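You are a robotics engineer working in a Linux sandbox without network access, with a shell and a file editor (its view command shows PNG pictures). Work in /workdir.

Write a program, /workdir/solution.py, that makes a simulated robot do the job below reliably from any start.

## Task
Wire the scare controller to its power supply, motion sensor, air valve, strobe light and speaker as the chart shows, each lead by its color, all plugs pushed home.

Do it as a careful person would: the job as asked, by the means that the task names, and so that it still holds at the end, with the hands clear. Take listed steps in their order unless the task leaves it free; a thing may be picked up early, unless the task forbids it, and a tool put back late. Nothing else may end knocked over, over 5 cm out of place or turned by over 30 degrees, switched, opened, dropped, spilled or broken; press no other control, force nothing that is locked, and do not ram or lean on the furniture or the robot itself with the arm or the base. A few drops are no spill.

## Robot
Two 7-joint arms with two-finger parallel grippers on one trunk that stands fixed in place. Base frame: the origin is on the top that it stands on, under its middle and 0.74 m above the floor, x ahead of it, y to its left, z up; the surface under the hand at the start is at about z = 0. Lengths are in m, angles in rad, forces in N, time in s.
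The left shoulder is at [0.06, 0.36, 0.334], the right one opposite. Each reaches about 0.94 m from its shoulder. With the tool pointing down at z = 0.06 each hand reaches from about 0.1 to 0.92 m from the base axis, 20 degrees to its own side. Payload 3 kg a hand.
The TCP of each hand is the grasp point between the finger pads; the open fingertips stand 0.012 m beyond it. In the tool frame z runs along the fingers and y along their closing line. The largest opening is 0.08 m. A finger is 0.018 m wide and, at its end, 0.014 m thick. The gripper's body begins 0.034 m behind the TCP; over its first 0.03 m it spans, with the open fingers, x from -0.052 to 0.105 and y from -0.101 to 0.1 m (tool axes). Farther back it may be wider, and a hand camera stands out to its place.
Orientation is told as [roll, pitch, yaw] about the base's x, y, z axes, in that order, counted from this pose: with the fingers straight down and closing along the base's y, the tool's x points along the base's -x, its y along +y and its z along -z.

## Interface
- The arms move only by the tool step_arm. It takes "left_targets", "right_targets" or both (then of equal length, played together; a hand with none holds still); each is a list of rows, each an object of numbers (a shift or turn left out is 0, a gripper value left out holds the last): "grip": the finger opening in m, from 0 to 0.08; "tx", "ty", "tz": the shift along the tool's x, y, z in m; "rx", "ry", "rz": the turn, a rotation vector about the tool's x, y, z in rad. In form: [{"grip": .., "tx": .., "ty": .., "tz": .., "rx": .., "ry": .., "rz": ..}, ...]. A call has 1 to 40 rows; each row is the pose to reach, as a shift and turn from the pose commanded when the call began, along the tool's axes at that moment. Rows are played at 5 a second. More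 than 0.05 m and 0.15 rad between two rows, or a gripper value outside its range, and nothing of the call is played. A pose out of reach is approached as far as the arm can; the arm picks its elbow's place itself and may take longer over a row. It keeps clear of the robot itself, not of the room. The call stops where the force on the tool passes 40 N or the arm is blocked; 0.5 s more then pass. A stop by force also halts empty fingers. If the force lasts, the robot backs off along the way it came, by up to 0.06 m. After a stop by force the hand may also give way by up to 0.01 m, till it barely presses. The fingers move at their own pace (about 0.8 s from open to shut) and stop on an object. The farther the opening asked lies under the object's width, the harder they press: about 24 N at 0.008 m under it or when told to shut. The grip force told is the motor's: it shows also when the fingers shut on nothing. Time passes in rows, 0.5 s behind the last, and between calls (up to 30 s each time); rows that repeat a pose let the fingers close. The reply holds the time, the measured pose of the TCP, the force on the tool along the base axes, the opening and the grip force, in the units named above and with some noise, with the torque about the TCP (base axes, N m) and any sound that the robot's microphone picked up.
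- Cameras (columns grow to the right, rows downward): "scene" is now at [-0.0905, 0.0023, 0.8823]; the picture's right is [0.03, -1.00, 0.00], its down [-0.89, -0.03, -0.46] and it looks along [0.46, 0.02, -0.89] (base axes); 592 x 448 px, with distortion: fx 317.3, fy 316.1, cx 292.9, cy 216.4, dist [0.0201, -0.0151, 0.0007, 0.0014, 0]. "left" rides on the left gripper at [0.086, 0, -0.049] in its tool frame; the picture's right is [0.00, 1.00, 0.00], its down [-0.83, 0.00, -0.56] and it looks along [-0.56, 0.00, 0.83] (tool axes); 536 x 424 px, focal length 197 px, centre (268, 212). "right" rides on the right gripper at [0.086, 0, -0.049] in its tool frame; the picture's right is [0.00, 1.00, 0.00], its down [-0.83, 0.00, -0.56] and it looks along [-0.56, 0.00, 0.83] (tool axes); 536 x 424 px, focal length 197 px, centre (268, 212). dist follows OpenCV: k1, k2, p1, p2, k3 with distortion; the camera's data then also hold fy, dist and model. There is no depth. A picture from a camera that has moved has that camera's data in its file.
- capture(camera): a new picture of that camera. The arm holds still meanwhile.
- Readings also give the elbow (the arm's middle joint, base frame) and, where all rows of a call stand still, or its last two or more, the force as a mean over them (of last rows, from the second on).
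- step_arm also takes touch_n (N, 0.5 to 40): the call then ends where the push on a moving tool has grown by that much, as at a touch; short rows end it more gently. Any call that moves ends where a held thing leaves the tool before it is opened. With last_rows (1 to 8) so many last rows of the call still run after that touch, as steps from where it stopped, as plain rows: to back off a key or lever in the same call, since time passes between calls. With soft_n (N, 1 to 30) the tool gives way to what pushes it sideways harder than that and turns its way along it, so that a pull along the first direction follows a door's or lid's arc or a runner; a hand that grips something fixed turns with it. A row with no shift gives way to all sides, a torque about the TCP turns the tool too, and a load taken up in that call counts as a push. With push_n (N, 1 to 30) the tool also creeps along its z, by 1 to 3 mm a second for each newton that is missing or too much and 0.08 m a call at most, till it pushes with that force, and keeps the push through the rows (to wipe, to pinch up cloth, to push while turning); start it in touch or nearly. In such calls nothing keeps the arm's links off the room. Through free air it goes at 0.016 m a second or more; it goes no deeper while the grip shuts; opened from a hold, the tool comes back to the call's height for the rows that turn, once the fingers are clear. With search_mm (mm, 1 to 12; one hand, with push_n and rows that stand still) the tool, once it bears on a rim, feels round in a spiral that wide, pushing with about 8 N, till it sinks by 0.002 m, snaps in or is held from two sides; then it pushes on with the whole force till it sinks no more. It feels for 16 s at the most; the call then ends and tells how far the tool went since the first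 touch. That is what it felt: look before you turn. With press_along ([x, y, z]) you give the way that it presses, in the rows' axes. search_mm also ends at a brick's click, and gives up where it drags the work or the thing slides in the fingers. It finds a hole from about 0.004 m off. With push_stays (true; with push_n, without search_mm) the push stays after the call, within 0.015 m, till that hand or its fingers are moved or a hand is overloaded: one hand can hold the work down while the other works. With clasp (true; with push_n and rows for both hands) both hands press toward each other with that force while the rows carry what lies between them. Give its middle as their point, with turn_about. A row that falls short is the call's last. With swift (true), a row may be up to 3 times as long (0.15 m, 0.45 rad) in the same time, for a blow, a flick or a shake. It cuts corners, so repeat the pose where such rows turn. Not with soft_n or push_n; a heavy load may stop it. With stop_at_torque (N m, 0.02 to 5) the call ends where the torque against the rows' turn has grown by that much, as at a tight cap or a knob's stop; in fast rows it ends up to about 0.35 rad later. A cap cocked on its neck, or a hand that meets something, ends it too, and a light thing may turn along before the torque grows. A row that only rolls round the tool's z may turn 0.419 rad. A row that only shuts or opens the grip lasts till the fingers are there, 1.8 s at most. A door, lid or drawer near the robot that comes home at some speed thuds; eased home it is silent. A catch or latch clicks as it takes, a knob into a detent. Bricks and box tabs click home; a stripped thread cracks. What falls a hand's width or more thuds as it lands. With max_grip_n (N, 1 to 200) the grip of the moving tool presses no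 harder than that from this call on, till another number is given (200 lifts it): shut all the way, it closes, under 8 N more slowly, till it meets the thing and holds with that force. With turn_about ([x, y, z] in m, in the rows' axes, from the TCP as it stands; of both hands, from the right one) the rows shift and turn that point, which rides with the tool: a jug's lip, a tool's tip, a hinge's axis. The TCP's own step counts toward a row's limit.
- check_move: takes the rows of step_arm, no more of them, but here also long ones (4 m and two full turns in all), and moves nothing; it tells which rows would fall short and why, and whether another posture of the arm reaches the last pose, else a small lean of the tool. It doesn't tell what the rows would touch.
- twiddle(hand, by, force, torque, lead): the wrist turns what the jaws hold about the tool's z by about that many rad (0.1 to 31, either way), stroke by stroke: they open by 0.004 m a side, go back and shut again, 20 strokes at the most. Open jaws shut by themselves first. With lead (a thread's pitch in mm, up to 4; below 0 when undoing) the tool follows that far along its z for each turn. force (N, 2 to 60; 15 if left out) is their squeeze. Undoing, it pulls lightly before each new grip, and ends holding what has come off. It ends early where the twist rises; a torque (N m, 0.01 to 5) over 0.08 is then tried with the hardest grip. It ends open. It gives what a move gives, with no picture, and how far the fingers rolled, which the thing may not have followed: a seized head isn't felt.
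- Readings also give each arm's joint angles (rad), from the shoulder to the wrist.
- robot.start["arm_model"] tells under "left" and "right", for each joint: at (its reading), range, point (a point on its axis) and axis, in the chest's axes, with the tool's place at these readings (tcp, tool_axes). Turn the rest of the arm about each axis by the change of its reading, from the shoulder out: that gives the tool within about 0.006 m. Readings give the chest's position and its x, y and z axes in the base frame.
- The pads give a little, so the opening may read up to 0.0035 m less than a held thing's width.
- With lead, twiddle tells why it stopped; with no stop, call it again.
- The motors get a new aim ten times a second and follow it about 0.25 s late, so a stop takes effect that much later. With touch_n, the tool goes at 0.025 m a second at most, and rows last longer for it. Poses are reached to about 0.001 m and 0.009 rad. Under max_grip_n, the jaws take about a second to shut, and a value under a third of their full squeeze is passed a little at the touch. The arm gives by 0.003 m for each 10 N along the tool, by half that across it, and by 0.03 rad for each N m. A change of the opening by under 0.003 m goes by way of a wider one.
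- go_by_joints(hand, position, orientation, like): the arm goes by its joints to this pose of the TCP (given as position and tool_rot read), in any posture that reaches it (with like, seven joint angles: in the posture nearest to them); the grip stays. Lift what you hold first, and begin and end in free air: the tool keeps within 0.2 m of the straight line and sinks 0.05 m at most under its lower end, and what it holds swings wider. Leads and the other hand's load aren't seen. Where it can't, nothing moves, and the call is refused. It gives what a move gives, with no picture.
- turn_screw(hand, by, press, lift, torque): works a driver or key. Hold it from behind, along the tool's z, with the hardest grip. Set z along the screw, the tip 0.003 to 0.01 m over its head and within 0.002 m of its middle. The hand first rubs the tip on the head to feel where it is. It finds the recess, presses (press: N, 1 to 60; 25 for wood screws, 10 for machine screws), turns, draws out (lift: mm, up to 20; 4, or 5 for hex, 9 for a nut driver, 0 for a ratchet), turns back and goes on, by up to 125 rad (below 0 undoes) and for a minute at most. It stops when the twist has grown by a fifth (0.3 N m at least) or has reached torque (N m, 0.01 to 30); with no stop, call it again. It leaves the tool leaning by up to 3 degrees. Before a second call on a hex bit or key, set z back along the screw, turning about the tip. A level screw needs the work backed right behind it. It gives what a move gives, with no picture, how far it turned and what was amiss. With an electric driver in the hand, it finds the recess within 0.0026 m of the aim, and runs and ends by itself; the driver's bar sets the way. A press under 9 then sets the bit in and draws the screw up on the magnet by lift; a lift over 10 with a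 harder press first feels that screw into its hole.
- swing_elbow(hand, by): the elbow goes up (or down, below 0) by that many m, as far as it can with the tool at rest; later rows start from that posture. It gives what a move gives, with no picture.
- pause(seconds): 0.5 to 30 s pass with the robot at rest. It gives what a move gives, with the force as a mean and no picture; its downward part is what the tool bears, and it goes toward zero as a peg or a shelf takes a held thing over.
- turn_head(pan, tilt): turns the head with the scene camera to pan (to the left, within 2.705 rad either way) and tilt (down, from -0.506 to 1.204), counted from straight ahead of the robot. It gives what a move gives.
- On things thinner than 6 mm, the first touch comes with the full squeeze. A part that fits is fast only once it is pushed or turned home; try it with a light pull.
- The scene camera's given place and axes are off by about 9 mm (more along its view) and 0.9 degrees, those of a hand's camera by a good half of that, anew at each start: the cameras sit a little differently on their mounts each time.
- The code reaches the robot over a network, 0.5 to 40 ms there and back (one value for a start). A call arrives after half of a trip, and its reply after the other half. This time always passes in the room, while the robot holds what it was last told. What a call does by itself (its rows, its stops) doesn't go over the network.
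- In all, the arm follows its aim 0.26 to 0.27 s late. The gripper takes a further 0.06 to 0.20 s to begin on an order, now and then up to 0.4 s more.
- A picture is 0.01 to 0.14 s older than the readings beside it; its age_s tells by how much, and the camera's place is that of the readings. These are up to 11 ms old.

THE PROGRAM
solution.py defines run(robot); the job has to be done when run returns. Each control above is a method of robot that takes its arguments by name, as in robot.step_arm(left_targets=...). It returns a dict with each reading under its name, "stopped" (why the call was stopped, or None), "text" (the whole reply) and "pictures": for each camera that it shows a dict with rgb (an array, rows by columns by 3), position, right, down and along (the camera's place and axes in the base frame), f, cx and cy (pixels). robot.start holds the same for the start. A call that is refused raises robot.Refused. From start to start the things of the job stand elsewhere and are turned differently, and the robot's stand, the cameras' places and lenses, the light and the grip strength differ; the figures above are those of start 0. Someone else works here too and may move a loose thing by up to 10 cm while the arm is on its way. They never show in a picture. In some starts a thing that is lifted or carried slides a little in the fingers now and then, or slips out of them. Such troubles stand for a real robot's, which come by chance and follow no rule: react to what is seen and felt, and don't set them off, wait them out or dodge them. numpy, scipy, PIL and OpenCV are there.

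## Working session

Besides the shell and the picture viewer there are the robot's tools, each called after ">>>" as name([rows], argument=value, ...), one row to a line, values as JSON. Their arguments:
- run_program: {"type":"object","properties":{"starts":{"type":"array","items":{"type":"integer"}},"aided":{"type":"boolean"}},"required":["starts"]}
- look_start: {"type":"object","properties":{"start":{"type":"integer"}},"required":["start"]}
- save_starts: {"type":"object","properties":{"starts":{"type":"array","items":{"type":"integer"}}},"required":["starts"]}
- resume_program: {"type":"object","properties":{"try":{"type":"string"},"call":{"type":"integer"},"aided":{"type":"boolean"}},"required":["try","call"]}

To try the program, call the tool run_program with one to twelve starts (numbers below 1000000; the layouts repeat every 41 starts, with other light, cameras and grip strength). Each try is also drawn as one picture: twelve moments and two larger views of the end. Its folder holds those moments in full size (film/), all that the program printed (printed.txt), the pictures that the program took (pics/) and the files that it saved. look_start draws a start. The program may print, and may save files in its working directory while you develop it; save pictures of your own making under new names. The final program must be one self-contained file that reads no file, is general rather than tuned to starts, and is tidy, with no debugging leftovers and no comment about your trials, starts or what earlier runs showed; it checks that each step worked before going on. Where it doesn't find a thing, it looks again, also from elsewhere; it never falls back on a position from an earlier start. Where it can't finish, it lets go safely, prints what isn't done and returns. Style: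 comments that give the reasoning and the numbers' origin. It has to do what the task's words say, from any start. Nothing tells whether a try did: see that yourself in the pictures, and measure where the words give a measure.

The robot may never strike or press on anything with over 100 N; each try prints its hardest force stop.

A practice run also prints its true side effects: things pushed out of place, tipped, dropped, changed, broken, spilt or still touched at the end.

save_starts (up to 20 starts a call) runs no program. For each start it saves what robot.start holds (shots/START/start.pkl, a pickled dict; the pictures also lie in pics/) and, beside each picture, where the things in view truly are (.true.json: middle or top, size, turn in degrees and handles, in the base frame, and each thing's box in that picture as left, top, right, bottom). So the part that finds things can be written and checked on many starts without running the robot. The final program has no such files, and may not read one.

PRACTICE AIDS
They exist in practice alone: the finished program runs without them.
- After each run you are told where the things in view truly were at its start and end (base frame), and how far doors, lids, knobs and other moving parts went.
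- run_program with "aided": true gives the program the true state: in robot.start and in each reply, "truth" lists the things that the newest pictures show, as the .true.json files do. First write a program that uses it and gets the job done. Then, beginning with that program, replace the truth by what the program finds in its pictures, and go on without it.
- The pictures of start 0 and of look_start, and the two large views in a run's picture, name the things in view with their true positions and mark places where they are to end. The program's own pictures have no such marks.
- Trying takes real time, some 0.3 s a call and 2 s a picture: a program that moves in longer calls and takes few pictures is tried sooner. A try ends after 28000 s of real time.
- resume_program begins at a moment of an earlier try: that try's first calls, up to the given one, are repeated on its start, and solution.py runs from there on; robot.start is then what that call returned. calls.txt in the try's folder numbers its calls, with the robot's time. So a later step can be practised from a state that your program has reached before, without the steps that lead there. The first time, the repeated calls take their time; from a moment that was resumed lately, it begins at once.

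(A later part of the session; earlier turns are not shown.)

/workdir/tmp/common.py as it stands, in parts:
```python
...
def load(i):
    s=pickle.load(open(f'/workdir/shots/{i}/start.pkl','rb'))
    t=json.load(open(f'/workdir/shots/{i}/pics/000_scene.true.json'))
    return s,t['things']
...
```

```bash
cd /workdir; ls; ls dev tmp runs; cat dev/p1_geom.py; cat dev/t_board.py; cat tmp/common.py; cat tmp/base.py
```

```text
dev
pics
runs
shots
solution.py
start0
tmp
dev:
p1_geom.py
t_board.py

runs:
002_start1
004_start0
005_start0
006_start0
007_start14
008_start14

tmp:
a.png
b.png
ba.py
base.py
common.py
m0.png
m1.png
m2.png
s0.png
import cv2
import numpy as np
from scipy.optimize import least_squares, minimize
from scipy.spatial.transform import Rotation

# ---------------------------------------------------------------- the job's things
# Board frame: origin on the bench under the controller's middle socket, x into the
# devices' front faces, y to the left, z up.  Sizes were measured in hand-camera
# pictures and by touch; where the board stands is found anew in every run.
SOCKET_Y = np.array([0.270, 0.170, 0.088, 0.044, 0.0, -0.044, -0.088, -0.169, -0.262, -0.368])
SOCKET_Z = 0.042
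SOCKET_DISC = 0.008                      # radius of the dark disc round each hole
CONTROLLER = ((0.0, 0.090), (-0.113, 0.113), (0.014, 0.078))

DOWN = np.diag([-1.0, 1.0, -1.0])        # the tool's axes at zero roll, pitch and yaw


def turn_z(angle):
    c, s = np.cos(angle), np.sin(angle)
    return np.array([[c, -s, 0.0], [s, c, 0.0], [0.0, 0.0, 1.0]])


def tool_axes(yaw, lean):
    """Tool facing along yaw (camera behind), fingers leaning forward by lean."""
    return Rotation.from_euler("yz", [-lean, yaw]).as_matrix() @ DOWN


def heading(angle):
    return np.array([np.cos(angle), np.sin(angle), 0.0])


def wrap(angle):
    return (angle + np.pi) % (2 * np.pi) - np.pi


def box_corners(box):
    return np.array([[x, y, z] for x in box[0] for y in box[1] for z in box[2]])


class Board:
    """The place of the device board in the base frame."""

    def __init__(self, x, y, yaw):
        self.origin = np.array([x, y, 0.0])
        self.yaw = yaw
        self.axes = turn_z(yaw)

    def to_base(self, points):
        return np.asarray(points, float) @ self.axes.T + self.origin

    def from_base(self, points):
        return (np.asarray(points, float) - self.origin) @ self.axes

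    def socket(self, index):
        return self.to_base([0.0, SOCKET_Y[index], SOCKET_Z])


class View:
    """One picture with its camera; mount is a correction (shift, turn) in camera axes."""

    def __init__(self, picture, mount=np.zeros(6)):
        self.picture = picture
        self.rgb = picture["rgb"]
        axes = np.stack([picture[k] for k in ("right", "down", "along")], axis=1)
        self.position = picture["position"] + axes @ mount[:3]
        self.axes = axes @ Rotation.from_rotvec(mount[3:]).as_matrix()
        self.focal = np.array([picture["f"], picture.get("fy", picture["f"])])
        self.centre = np.array([picture["cx"], picture["cy"]]) + PIXEL_SHIFT
        self.dist = picture.get("dist")

    def project(self, points):
        local = (np.asarray(points, float) - self.position) @ self.axes
        flat = local[..., :2] / np.maximum(local[..., 2:], 1e-3)
        if self.dist is not None:
            k1, k2, p1, p2, k3 = self.dist
            x, y = flat[..., 0], flat[..., 1]
            r2 = np.minimum(x * x + y * y, 2.0)
            gain = 1 + r2 * (k1 + r2 * (k2 + r2 * k3))
            flat = np.stack([x * gain + 2 * p1 * x * y + p2 * (r2 + 2 * x * x),
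                             y * gain + p1 * (r2 + 2 * y * y) + 2 * p2 * x * y], axis=-1)
        return flat * self.focal + self.centre

    def on_level(self, pixels, z):
        """Where the rays through these pixels meet the height z (distortion left out)."""
        flat = (np.asarray(pixels, float) - self.centre) / self.focal
        rays = np.concatenate([flat, np.ones_like(flat[..., :1])], axis=-1) @ self.axes.T
        return self.position + rays * (z - self.position[2]) / np.minimum(rays[..., 2:], -1e-3)

    def sample(self, image, points, outside=0.0):
        """The image's values at a 2-D array of points in space."""
        pixels = np.clip(self.project(points), -1e4, 1e4).astype(np.float32)
        return cv2.remap(image, pixels[..., 0], pixels[..., 1], cv2.INTER_LINEAR,
                         borderMode=cv2.BORDER_CONSTANT, borderValue=(outside,) * 4)

PIXEL_SHIFT = 0.0
import sys; sys.path.insert(0,'/workdir/tmp')
from common import load
from p1_geom import *
import pickle
np.set_printoptions(suppress=True,precision=4,linewidth=200)
def orange(rgb):
    f=rgb.astype(np.float32)+4
    a=np.log(f[...,0]/f[...,1]); b=np.log(f[...,2]/f[...,1])
    return (a>0.5)&(a<1.4)&(b<-0.45)
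for i in range(40):
    s,t=load(i); v=View(s['pictures']['scene'])
    m=cv2.morphologyEx(orange(v.rgb).astype(np.uint8),cv2.MORPH_CLOSE,np.ones((5,5)))
    m=cv2.morphologyEx(m,cv2.MORPH_OPEN,np.ones((5,5)))
    n,lab,st,c=cv2.connectedComponentsWithStats(m)
    k=1+np.argmax(st[1:,4]); m=(lab==k).astype(np.float32)
    p=v.on_level(c[k],0.046)
    def cost(x):
        im=np.zeros((m.shape[0]*2,m.shape[1]*2),np.uint8)
        box=((0,x[3]),)+CONTROLLER[1:]
        h=cv2.convexHull(np.round((v.project(Board(*x[:3]).to_base(box_corners(box)))*2+0.5)*16).astype(np.int32))
        cv2.fillConvexPoly(im,h,255,cv2.LINE_AA,4)
        return np.abs(cv2.resize(im,m.shape[::-1],interpolation=cv2.INTER_AREA)/255-m).sum()
    x0=np.array([p[0]-0.045,p[1],0,0.09])
    r=minimize(cost,x0,method='Nelder-Mead',options=dict(initial_simplex=np.vstack([x0,x0+np.diag([.01,.01,.05,.01])]),xatol=3e-4,fatol=1))
    print(i,sorted(st[1:,4])[::-1][:3],r.x,round(r.fun/m.sum(),3))
import pickle,cv2,numpy as np,json
def load(i):
    s=pickle.load(open(f'/workdir/shots/{i}/start.pkl','rb'))
    t=json.load(open(f'/workdir/shots/{i}/pics/000_scene.true.json'))
    return s,t['things']
def proj(c,P):
    P=np.asarray(P,float)-np.asarray(c['position'])
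    x=P@np.asarray(c['right']);y=P@np.asarray(c['down']);z=P@np.asarray(c['along'])
    x=x/z;y=y/z
    if 'dist' in c:
        k1,k2,p1,p2,k3=c['dist'];r=x*x+y*y
        g=1+k1*r+k2*r*r+k3*r**3
        x,y=x*g+2*p1*x*y+p2*(r+2*x*x),y*g+p1*(r+2*y*y)+2*p2*x*y
    return np.stack([c['f']*x+c['cx'],c.get('fy',c['f'])*y+c['cy']],-1)
def ortho(c,x0=0.05,x1=0.8,y0=-0.5,y1=0.5,res=0.001,z=0.007):
    X,Y=np.meshgrid(np.arange(x1,x0,-res),np.arange(y1,y0,-res),indexing='ij')
    uv=proj(c,np.stack([X,Y,X*0+z],-1)).astype(np.float32)
    return cv2.remap(c['rgb'][:,:,::-1],uv[...,0],uv[...,1],cv2.INTER_CUBIC)
import numpy as np, time, pickle
from scipy.spatial.transform import Rotation as Rot
np.set_printoptions(suppress=True,precision=4,linewidth=200)
R0=np.diag([-1.,1,-1])
def ori(roll=0,pitch=0,yaw=0): return Rot.from_euler('xyz',[roll,pitch,yaw]).as_matrix()@R0
class B:
    def __init__(s,robot):
        s.r=robot; s.last=robot.start; s.shots=[]; s.cmd={h:s.pose(h) for h in('left','right')}
    def pose(s,h): return np.array(s.last[h+'_position']), ori(*s.last[h+'_tool_rot'])
    def show(s,h,tag):
        L=s.last
        print(tag,h,'->',L[h+'_position'],L[h+'_tool_rot'],'F',L[h+'_ft_force'],'T',L[h+'_torque'],'w',L[h+'_gripper_width'],L[h+'_grasp_force'],'t',L['clock'],(L['stopped'] or '')[:150],[l for l in L['text'].split('\n') if not l.startswith(('left_','right_','chest','head','clock','left joints','right joints','stopped'))])
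    def move(s,h,p=None,R=None,grip=None,step=0.04,hold=0,**kw):
        p0,Ra=s.cmd[h]
        if R is None: R=Ra
        if p is None: p=p0
        d=Ra.T@(np.array(p)-p0); w=Rot.from_matrix(Ra.T@R).as_rotvec()
        n=int(max(1,np.ceil(np.linalg.norm(d)/step),np.ceil(np.linalg.norm(w)/0.13)))
        rows=[]
        for i in range(1,n+1):
            r=dict(zip(['tx','ty','tz','rx','ry','rz'],map(float,np.r_[d,w]*i/n)))
            if grip is not None: r['grip']=grip
            rows.append(r)
        rows+=[rows[-1]]*hold
        s.last=s.r.step_arm(**{h+'_targets':rows},**kw)
        s.cmd[h]=s.pose(h) if s.last['stopped'] or 'push_n' in kw or 'out of reach' in s.last['text'] else (np.array(p,float),R)
        s.show(h,f'move {np.round(p,4)}')
        return s.last
    def cap(s,c):
        r=s.r.capture(camera=c); s.shots.append((c,dict(r['pictures'][c]),dict({k:v for k,v in s.last.items() if k!='pictures'},truth=r.get('truth')))); print('cap',len(s.shots)-1,c); s.truth=r.get('truth'); return r['pictures'][c]
    def save(s): pickle.dump(s.shots,open('shots_a.pkl','wb'))
def rows_for(p0,Ra,way):
    rows=[]
    for p,R in way:
        d=Ra.T@(np.array(p)-p0); w=Rot.from_matrix(Ra.T@R).as_rotvec()
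        rows.append(dict(zip(['tx','ty','tz','rx','ry','rz'],map(float,np.r_[d,w]))))
    return rows
def plugs(b,c): return [(t['centre'],t['yaw'],t['tilt']) for t in b.truth if t['name']==c+' plug']
```

View /workdir/start0/pics/000_scene.png

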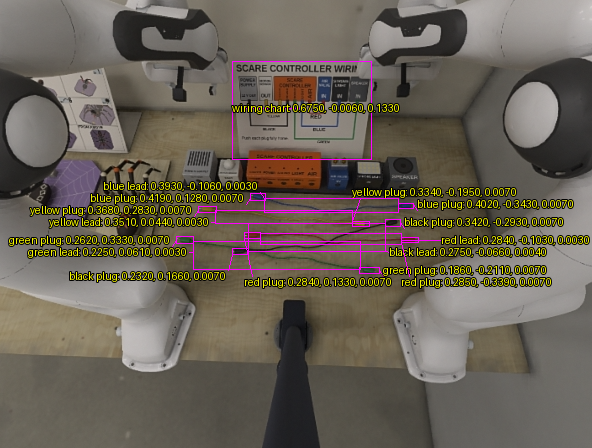

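```bash
cd /workdir; cat tmp/ba.py; cat solution.py | tail -60; ls runs/007_start14 runs/007_start14/pics runs/008_start14/pics; cat shots/0/pics/000_scene.true.json | head -80
```

```text
from common import *
from scipy.optimize import least_squares
from scipy.spatial.transform import Rotation as Rot
S=pickle.load(open('/workdir/runs/004_start0/shots_a.pkl','rb'))
# sockets 0..9 left to right
obs={1:{0:(318,256),1:(167,255),2:(45,254)},2:{0:(474,256),1:(324,256),2:(201,255),3:(135,255),4:(69,255),5:(4,255)},
3:{1:(463,253),2:(343,253),3:(279,253),4:(215,253),5:(150,253),6:(85,253)},
4:{2:(503,259),3:(436,259),4:(369,259),5:(302,258),6:(236,258),7:(114,257)},
5:{2:(405,283),3:(341,282),4:(278,281),5:(215,281),7:(41,278)},6:{2:(437,298),4:(276,299),6:(113,298)},
7:{0:(310,317),1:(190,315),2:(93,314),3:(42,313)},8:{0:(328,382)},9:{0:(257,390)},
11:{9:(238,250),8:(398,250)},12:{9:(88,250),8:(249,250),7:(389,251),6:(511,252)},}
def cam(c,e):
    c=dict(c);R=np.stack([c['right'],c['down'],c['along']],1)
    c['position']=c['position']+R@e[:3];R=R@Rot.from_rotvec(e[3:]).as_matrix()
    c['right'],c['down'],c['along']=R.T;return c
def res(x):
    P=x[:30].reshape(10,3);r=[]
    for i,o in obs.items():
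        e=x[30:36] if S[i][0]=='left' else x[36:42]
        c=cam(S[i][1],e)
        for k,uv in o.items(): r+=list(proj(c,P[k])-uv)
    r+=list(x[30:42]/np.tile([.003]*3+[.008]*3,2)*0.5)
    r+=list((P[:,2]-P[:,2].mean())*3000)
    A=np.c_[P[:,1],np.ones(10)]
    r+=list((P[:,0]-A@np.linalg.lstsq(A,P[:,0],rcond=None)[0])*1000)
    return np.array(r)
x=np.r_[np.c_[np.full(10,.46),np.linspace(.3,-.3,10),np.full(10,.03)].ravel(),np.zeros(12)]
s=least_squares(res,x);print(np.round(s.x[:30].reshape(10,3),4),np.round(s.x[30:],4),np.sqrt(np.mean(s.fun**2)))
P=s.x[:30].reshape(10,3);print(np.round(P[:,1]-P[4,1],4))
if __name__=='__main__':
    ims=[]
    for i in (1,2,3,4,7,11,12,13):
        c=cam(S[i][1],s.x[30:36] if S[i][0]=='left' else s.x[36:42])
        Z,Y=np.meshgrid(np.arange(.11,-.01,-.0005),np.arange(.42,-.42,-.0005),indexing='ij')
        k=np.polyfit(P[:,1],P[:,0],1)
        uv=proj(c,np.stack([np.polyval(k,Y+P[4,1]),Y+P[4,1],Z],-1)).astype(np.float32)
        im=cv2.remap(c['rgb'][:,:,::-1],uv[...,0],uv[...,1],cv2.INTER_CUBIC)
        ims.append(cv2.convertScaleAbs(im,alpha=1.5))
    cv2.imwrite('a.png',np.vstack(ims[:7]))
    def show(s,h,tag):
        L=s.last
        print(tag,h,'->',L[h+'_position'],L[h+'_tool_rot'],'F',L[h+'_ft_force'],'T',L[h+'_torque'],'w',L[h+'_gripper_width'],L[h+'_grasp_force'],'t',L['clock'],(L['stopped'] or '')[:150],[l for l in L['text'].split('\n') if not l.startswith(('left_','right_','chest','head','clock','left joints','right joints','stopped'))])
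    def move(s,h,p=None,R=None,grip=None,step=0.04,hold=0,**kw):
        p0,Ra=s.cmd[h]
        if R is None: R=Ra
        if p is None: p=p0
        d=Ra.T@(np.array(p)-p0); w=Rot.from_matrix(Ra.T@R).as_rotvec()
        n=int(max(1,np.ceil(np.linalg.norm(d)/step),np.ceil(np.linalg.norm(w)/0.13)))
        rows=[]
        for i in range(1,n+1):
            r=dict(zip(['tx','ty','tz','rx','ry','rz'],map(float,np.r_[d,w]*i/n)))
            if grip is not None: r['grip']=grip
            rows.append(r)
        rows+=[rows[-1]]*hold
        s.last=s.r.step_arm(**{h+'_targets':rows},**kw)
        s.cmd[h]=s.pose(h) if s.last['stopped'] or 'push_n' in kw or 'out of reach' in s.last['text'] else (np.array(p,float),R)
        s.show(h,f'move {np.round(p,4)}')
        return s.last
    def cap(s,c):
        r=s.r.capture(camera=c); s.shots.append((c,dict(r['pictures'][c]),dict({k:v for k,v in s.last.items() if k!='pictures'},truth=r.get('truth')))); print('cap',len(s.shots)-1,c); s.truth=r.get('truth'); return r['pictures'][c]
    def save(s): pickle.dump(s.shots,open('shots_a.pkl','wb'))
def rows_for(p0,Ra,way):
    rows=[]
    for p,R in way:
        d=Ra.T@(np.array(p)-p0); w=Rot.from_matrix(Ra.T@R).as_rotvec()
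        rows.append(dict(zip(['tx','ty','tz','rx','ry','rz'],map(float,np.r_[d,w]))))
    return rows
def plugs(b,c): return [(t['centre'],t['yaw'],t['tilt']) for t in b.truth if t['name']==c+' plug']
def run(robot):
    b=B(robot)
    S=ori(0,0.594,0)
    b.move('left',[0.5,0.38,0.55],ori(),grip=0.08)
    h='right'
    b.move(h,[0.424,0.1,0.22],S,grip=0.08); b.cap(h); b.cap('scene')
    for yw in (90,0,180):
      print('yaw',yw)
      for x in np.arange(0.40,0.09,-0.04):
        line=''
        for y in np.arange(0.48,-0.33,-0.08):
            R=ori(0,-0.17,np.radians(yw))
            r=robot.check_move(**{h+'_targets':rows_for(*b.cmd[h],[([0.38,0.1,0.16],ori(0,0,np.radians(yw/2))),([x,y,0.12],R),([x,y,0.016],R)])})
            t=r['text']
            line+=' '+('.' if 'short' not in t else 'o' if 'other arm' in t else 'b' if 'body' in t else 'j' if 'joint' in t else 'p')
        print('%.2f'%x,line)
    P=plugs(b,'yellow'); print(P)
    c=np.array(max(P,key=lambda q:q[0][1])[0])
    th=np.radians(23); R=ori(0,-th,0)
    tcp=c-R[:,2]*0.0157
    b.move(h,tcp-R[:,2]*0.09,R,grip=0.04); b.cap(h)
    b.move(h,tcp-R[:,2]*0.01,hold=1); b.cap(h)
    b.move(h,tcp,hold=2); b.cap(h)
    b.move(h,grip=0.0); b.cap(h); print(plugs(b,'yellow'))
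    b.move(h,tcp+[-0.01,0,0.025]); b.cap(h); print(plugs(b,'yellow'))
    b.move(h,tcp+[-0.07,0,0.025]); b.cap(h); print(plugs(b,'yellow'))
    b.move(h,tcp+[-0.08,0.0,0.025],ori(0,-th,-0.5)); b.cap(h); print(plugs(b,'yellow'))
    b.move(h,tcp+[-0.08,0.0,0.001]);b.move(h,grip=0.045); b.cap(h); print(plugs(b,'yellow'))
    b.move(h,tcp+[-0.08,0.0,0.1]);
    b.move(h,[0.424,0.1,0.22],S,grip=0.08); b.cap(h); print(plugs(b,'yellow'))
    b.save()
runs/007_start14:
calls.txt
film
film.png
pics
printed.txt
shots_a.pkl
solution.py

runs/007_start14/pics:
000_left.json
000_left.png
000_right.json
000_right.png
000_scene.json
000_scene.png
003_left.json
003_left.png
004_right.json
004_right.png
005_scene.json
005_scene.png
013_left.json
013_left.png
015_left.json
015_left.png
018_left.json
018_left.png
020_left.json
020_left.png
024_right.json
024_right.png
026_right.json
026_right.png
028_right.json
028_right.png
031_right.json
031_right.png
033_left.json
033_left.png
037_left.json
037_left.png
039_left.json
039_left.png
041_left.json
041_left.png
043_left.json
043_left.png
046_left.json
046_left.png
048_left.json
048_left.png
050_right.json
050_right.png
054_right.json
054_right.png
056_right.json
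056_right.png
058_right.json
058_right.png
060_right.json
060_right.png
063_right.json
063_right.png
065_right.json
065_right.png

runs/008_start14/pics:
000_left.json
000_left.png
000_right.json
000_right.png
000_scene.json
000_scene.png
003_right.json
003_right.png
004_scene.json
004_scene.png
271_right.json
271_right.png
273_right.json
273_right.png
275_right.json
275_right.png
277_right.json
277_right.png
279_right.json
279_right.png
282_right.json
282_right.png
284_right.json
284_right.png
287_right.json
287_right.png
291_right.json
291_right.png
{"time_s": 0.0, "things": [{"name": "yellow lead", "centre": [0.351, 0.044, 0.003], "corners": [[0.366, 0.258, 0.007], [0.336, -0.17, 0.007], [0.336, -0.17, 0.007], [0.366, 0.258, 0.007]], "top_z": 0.007, "box": [215, 210, 352, 223]}, {"name": "yellow plug", "centre": [0.368, 0.283, 0.007], "size": [0.014, 0.014, 0.054], "yaw": 176.0, "tilt": 90, "foot_top_z": [0.0, 0.015], "box": [198, 206, 216, 212]}, {"name": "yellow plug", "centre": [0.334, -0.195, 0.007], "size": [0.014, 0.014, 0.054], "yaw": -3.0, "tilt": 90, "foot_top_z": [0.0, 0.015], "box": [352, 221, 369, 226]}, {"name": "black lead", "centre": [0.275, -0.066, 0.004], "corners": [[0.235, 0.143, 0.007], [0.235, 0.143, 0.007], [0.337, -0.271, 0.007], [0.337, -0.271, 0.007]], "top_z": 0.007, "box": [248, 223, 385, 251]}, {"name": "black plug", "centre": [0.232, 0.166, 0.007], "size": [0.014, 0.014, 0.05], "yaw": -173.0, "tilt": 90, "foot_top_z": [0.0, 0.015], "box": [232, 248, 248, 254]}, {"name": "black plug", "centre": [0.342, -0.293, 0.007], "size": [0.014, 0.014, 0.05], "yaw": 15.0, "tilt": 90, "foot_top_z": [0.0, 0.015], "box": [385, 219, 400, 226]}, {"name": "green lead", "centre": [0.225, 0.061, 0.003], "corners": [[0.258, 0.309, 0.007], [0.19, -0.187, 0.007],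 [0.19, -0.187, 0.007], [0.258, 0.309, 0.007]], "top_z": 0.007, "box": [193, 241, 360, 269]}, {"name": "green plug", "centre": [0.262, 0.333, 0.007], "size": [0.014, 0.014, 0.054], "yaw": -8.0, "tilt": 90, "foot_top_z": [0.0, 0.015], "box": [176, 236, 193, 243]}, {"name": "green plug", "centre": [0.186, -0.211, 0.007], "size": [0.014, 0.014, 0.054], "yaw": 172.0, "tilt": 90, "foot_top_z": [0.0, 0.014], "box": [359, 267, 379, 273]}, {"name": "blue lead", "centre": [0.393, -0.106, 0.003], "corners": [[0.414, 0.106, 0.007], [0.4, -0.32, 0.007], [0.4, -0.32, 0.007], [0.414, 0.106, 0.007]], "top_z": 0.007, "box": [264, 198, 398, 212]}, {"name": "blue plug", "centre": [0.419, 0.128, 0.007], "size": [0.014, 0.014, 0.05], "yaw": -15.0, "tilt": 90, "foot_top_z": [0.0, 0.015], "box": [250, 193, 265, 200]}, {"name": "blue plug", "centre": [0.402, -0.343, 0.007], "size": [0.014, 0.014, 0.05], "yaw": 6.0, "tilt": 90, "foot_top_z": [0.0, 0.014], "box": [398, 203, 413, 208]}, {"name": "red lead", "centre": [0.284, -0.103, 0.003], "corners": [[0.285, 0.11, 0.007], [0.285, 0.11, 0.007], [0.285, -0.316, 0.007], [0.285, -0.316, 0.007]], "top_z": 0.007, "box": [260, 233, 401, 244]}, {"name": "red plug", "centre": [0.284, 0.133, 0.007], "size": [0.014, 0.014, 0.05], "yaw": 2.0, "tilt": 90, "foot_top_z": [0.0, 0.015], "box": [244, 232, 260, 238]}, {"name": "red plug", "centre": [0.285, -0.339, 0.007], "size": [0.014, 0.014, 0.05], "yaw": 0.0, "tilt": 90, "foot_top_z": [0.0, 0.015], "box": [401, 237, 418, 242]}, {"name": "wiring chart", "centre": [0.675, -0.006, 0.133], "size": [0.42, 0.193, 0.265], "yaw": -89.0, "tilt": 0, "foot_top_z": [0.0, 0.265], "box": [232, 61, 371, 159]}]}
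```

```bash
cd /workdir; python3 -c "
import pickle,cv2,numpy as np
S=pickle.load(open('runs/007_start14/shots_a.pkl','rb'))
ims=[s[1]['rgb'][:,:,::-1] for s in S if s[0]!='scene']
print([(s[0],s[1]['rgb'].shape) for s in S])
while len(ims)%3: ims.append(ims[0]*0)
cv2.imwrite('tmp/a.png',np.vstack([np.hstack(ims[i:i+3]) for i in range(0,len(ims),3)]))
for s in S: print(s[0], s[2].get(s[0]+'_position'), s[2].get(s[0]+'_tool_rot'))
"
```

```text
[('left', (424, 536, 3)), ('right', (424, 536, 3)), ('scene', (448, 592, 3)), ('left', (424, 536, 3)), ('left', (424, 536, 3)), ('left', (424, 536, 3)), ('left', (424, 536, 3)), ('right', (424, 536, 3)), ('right', (424, 536, 3)), ('right', (424, 536, 3)), ('right', (424, 536, 3)), ('left', (424, 536, 3)), ('left', (424, 536, 3)), ('left', (424, 536, 3)), ('left', (424, 536, 3)), ('left', (424, 536, 3)), ('left', (424, 536, 3)), ('left', (424, 536, 3)), ('right', (424, 536, 3)), ('right', (424, 536, 3)), ('right', (424, 536, 3)), ('right', (424, 536, 3)), ('right', (424, 536, 3)), ('right', (424, 536, 3)), ('right', (424, 536, 3))]
left [0.4247, 0.2003, 0.2136] [0.003, 0.595, 0.0]
right [0.423, -0.2001, 0.2152] [0.002, 0.592, 0.003]
scene None None
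left [0.4196, 0.1897, 0.1297] [-0.001, -0.248, -0.552]
left [0.3998, 0.0913, 0.0752] [0.0, -0.352, 0.003]
left [0.3795, 0.1907, 0.1194] [-0.002, -0.002, 0.55]
left [0.4086, 0.341, 0.0787] [0.002, -0.346, 0.002]
right [0.4229, -0.0103, 0.1302] [0.002, -0.251, 0.55]
right [0.4002, 0.0895, 0.0753] [0.0, -0.352, 0.002]
right [0.379, -0.0093, 0.1191] [0.002, -0.001, -0.545]
right [0.4094, -0.1607, 0.0791] [0.0, -0.349, 0.004]
left [0.4113, 0.3323, 0.0924] [0.004, -0.26, 0.0]
left [0.4308, 0.2948, 0.0319] [-0.002, -0.592, -0.007]
left [0.4311, 0.2953, 0.0295] [0.0, -0.593, -0.009]
left [0.4116, 0.295, 0.0278] [0.002, -0.592, -0.008]
left [0.3928, 0.2947, 0.026] [-0.001, -0.592, -0.006]
left [0.3735, 0.2952, 0.0267] [-0.002, -0.59, -0.006]
left [0.3706, 0.2957, 0.089] [0.0, -0.59, -0.006]
right [0.4237, -0.2488, 0.2162] [-0.002, 0.59, 0.002]
right [0.4229, -0.1838, 0.0334] [-0.004, -0.178, 0.007]
right [0.4229, -0.1837, 0.0279] [-0.002, -0.178, 0.007]
right [0.4027, -0.1843, 0.027] [-0.004, -0.178, 0.007]
right [0.3836, -0.1842, 0.0265] [-0.004, -0.178, 0.007]
right [0.3628, -0.1845, 0.0259] [-0.004, -0.178, 0.007]
right [0.3619, -0.1844, 0.1091] [-0.004, -0.176, 0.007]
```

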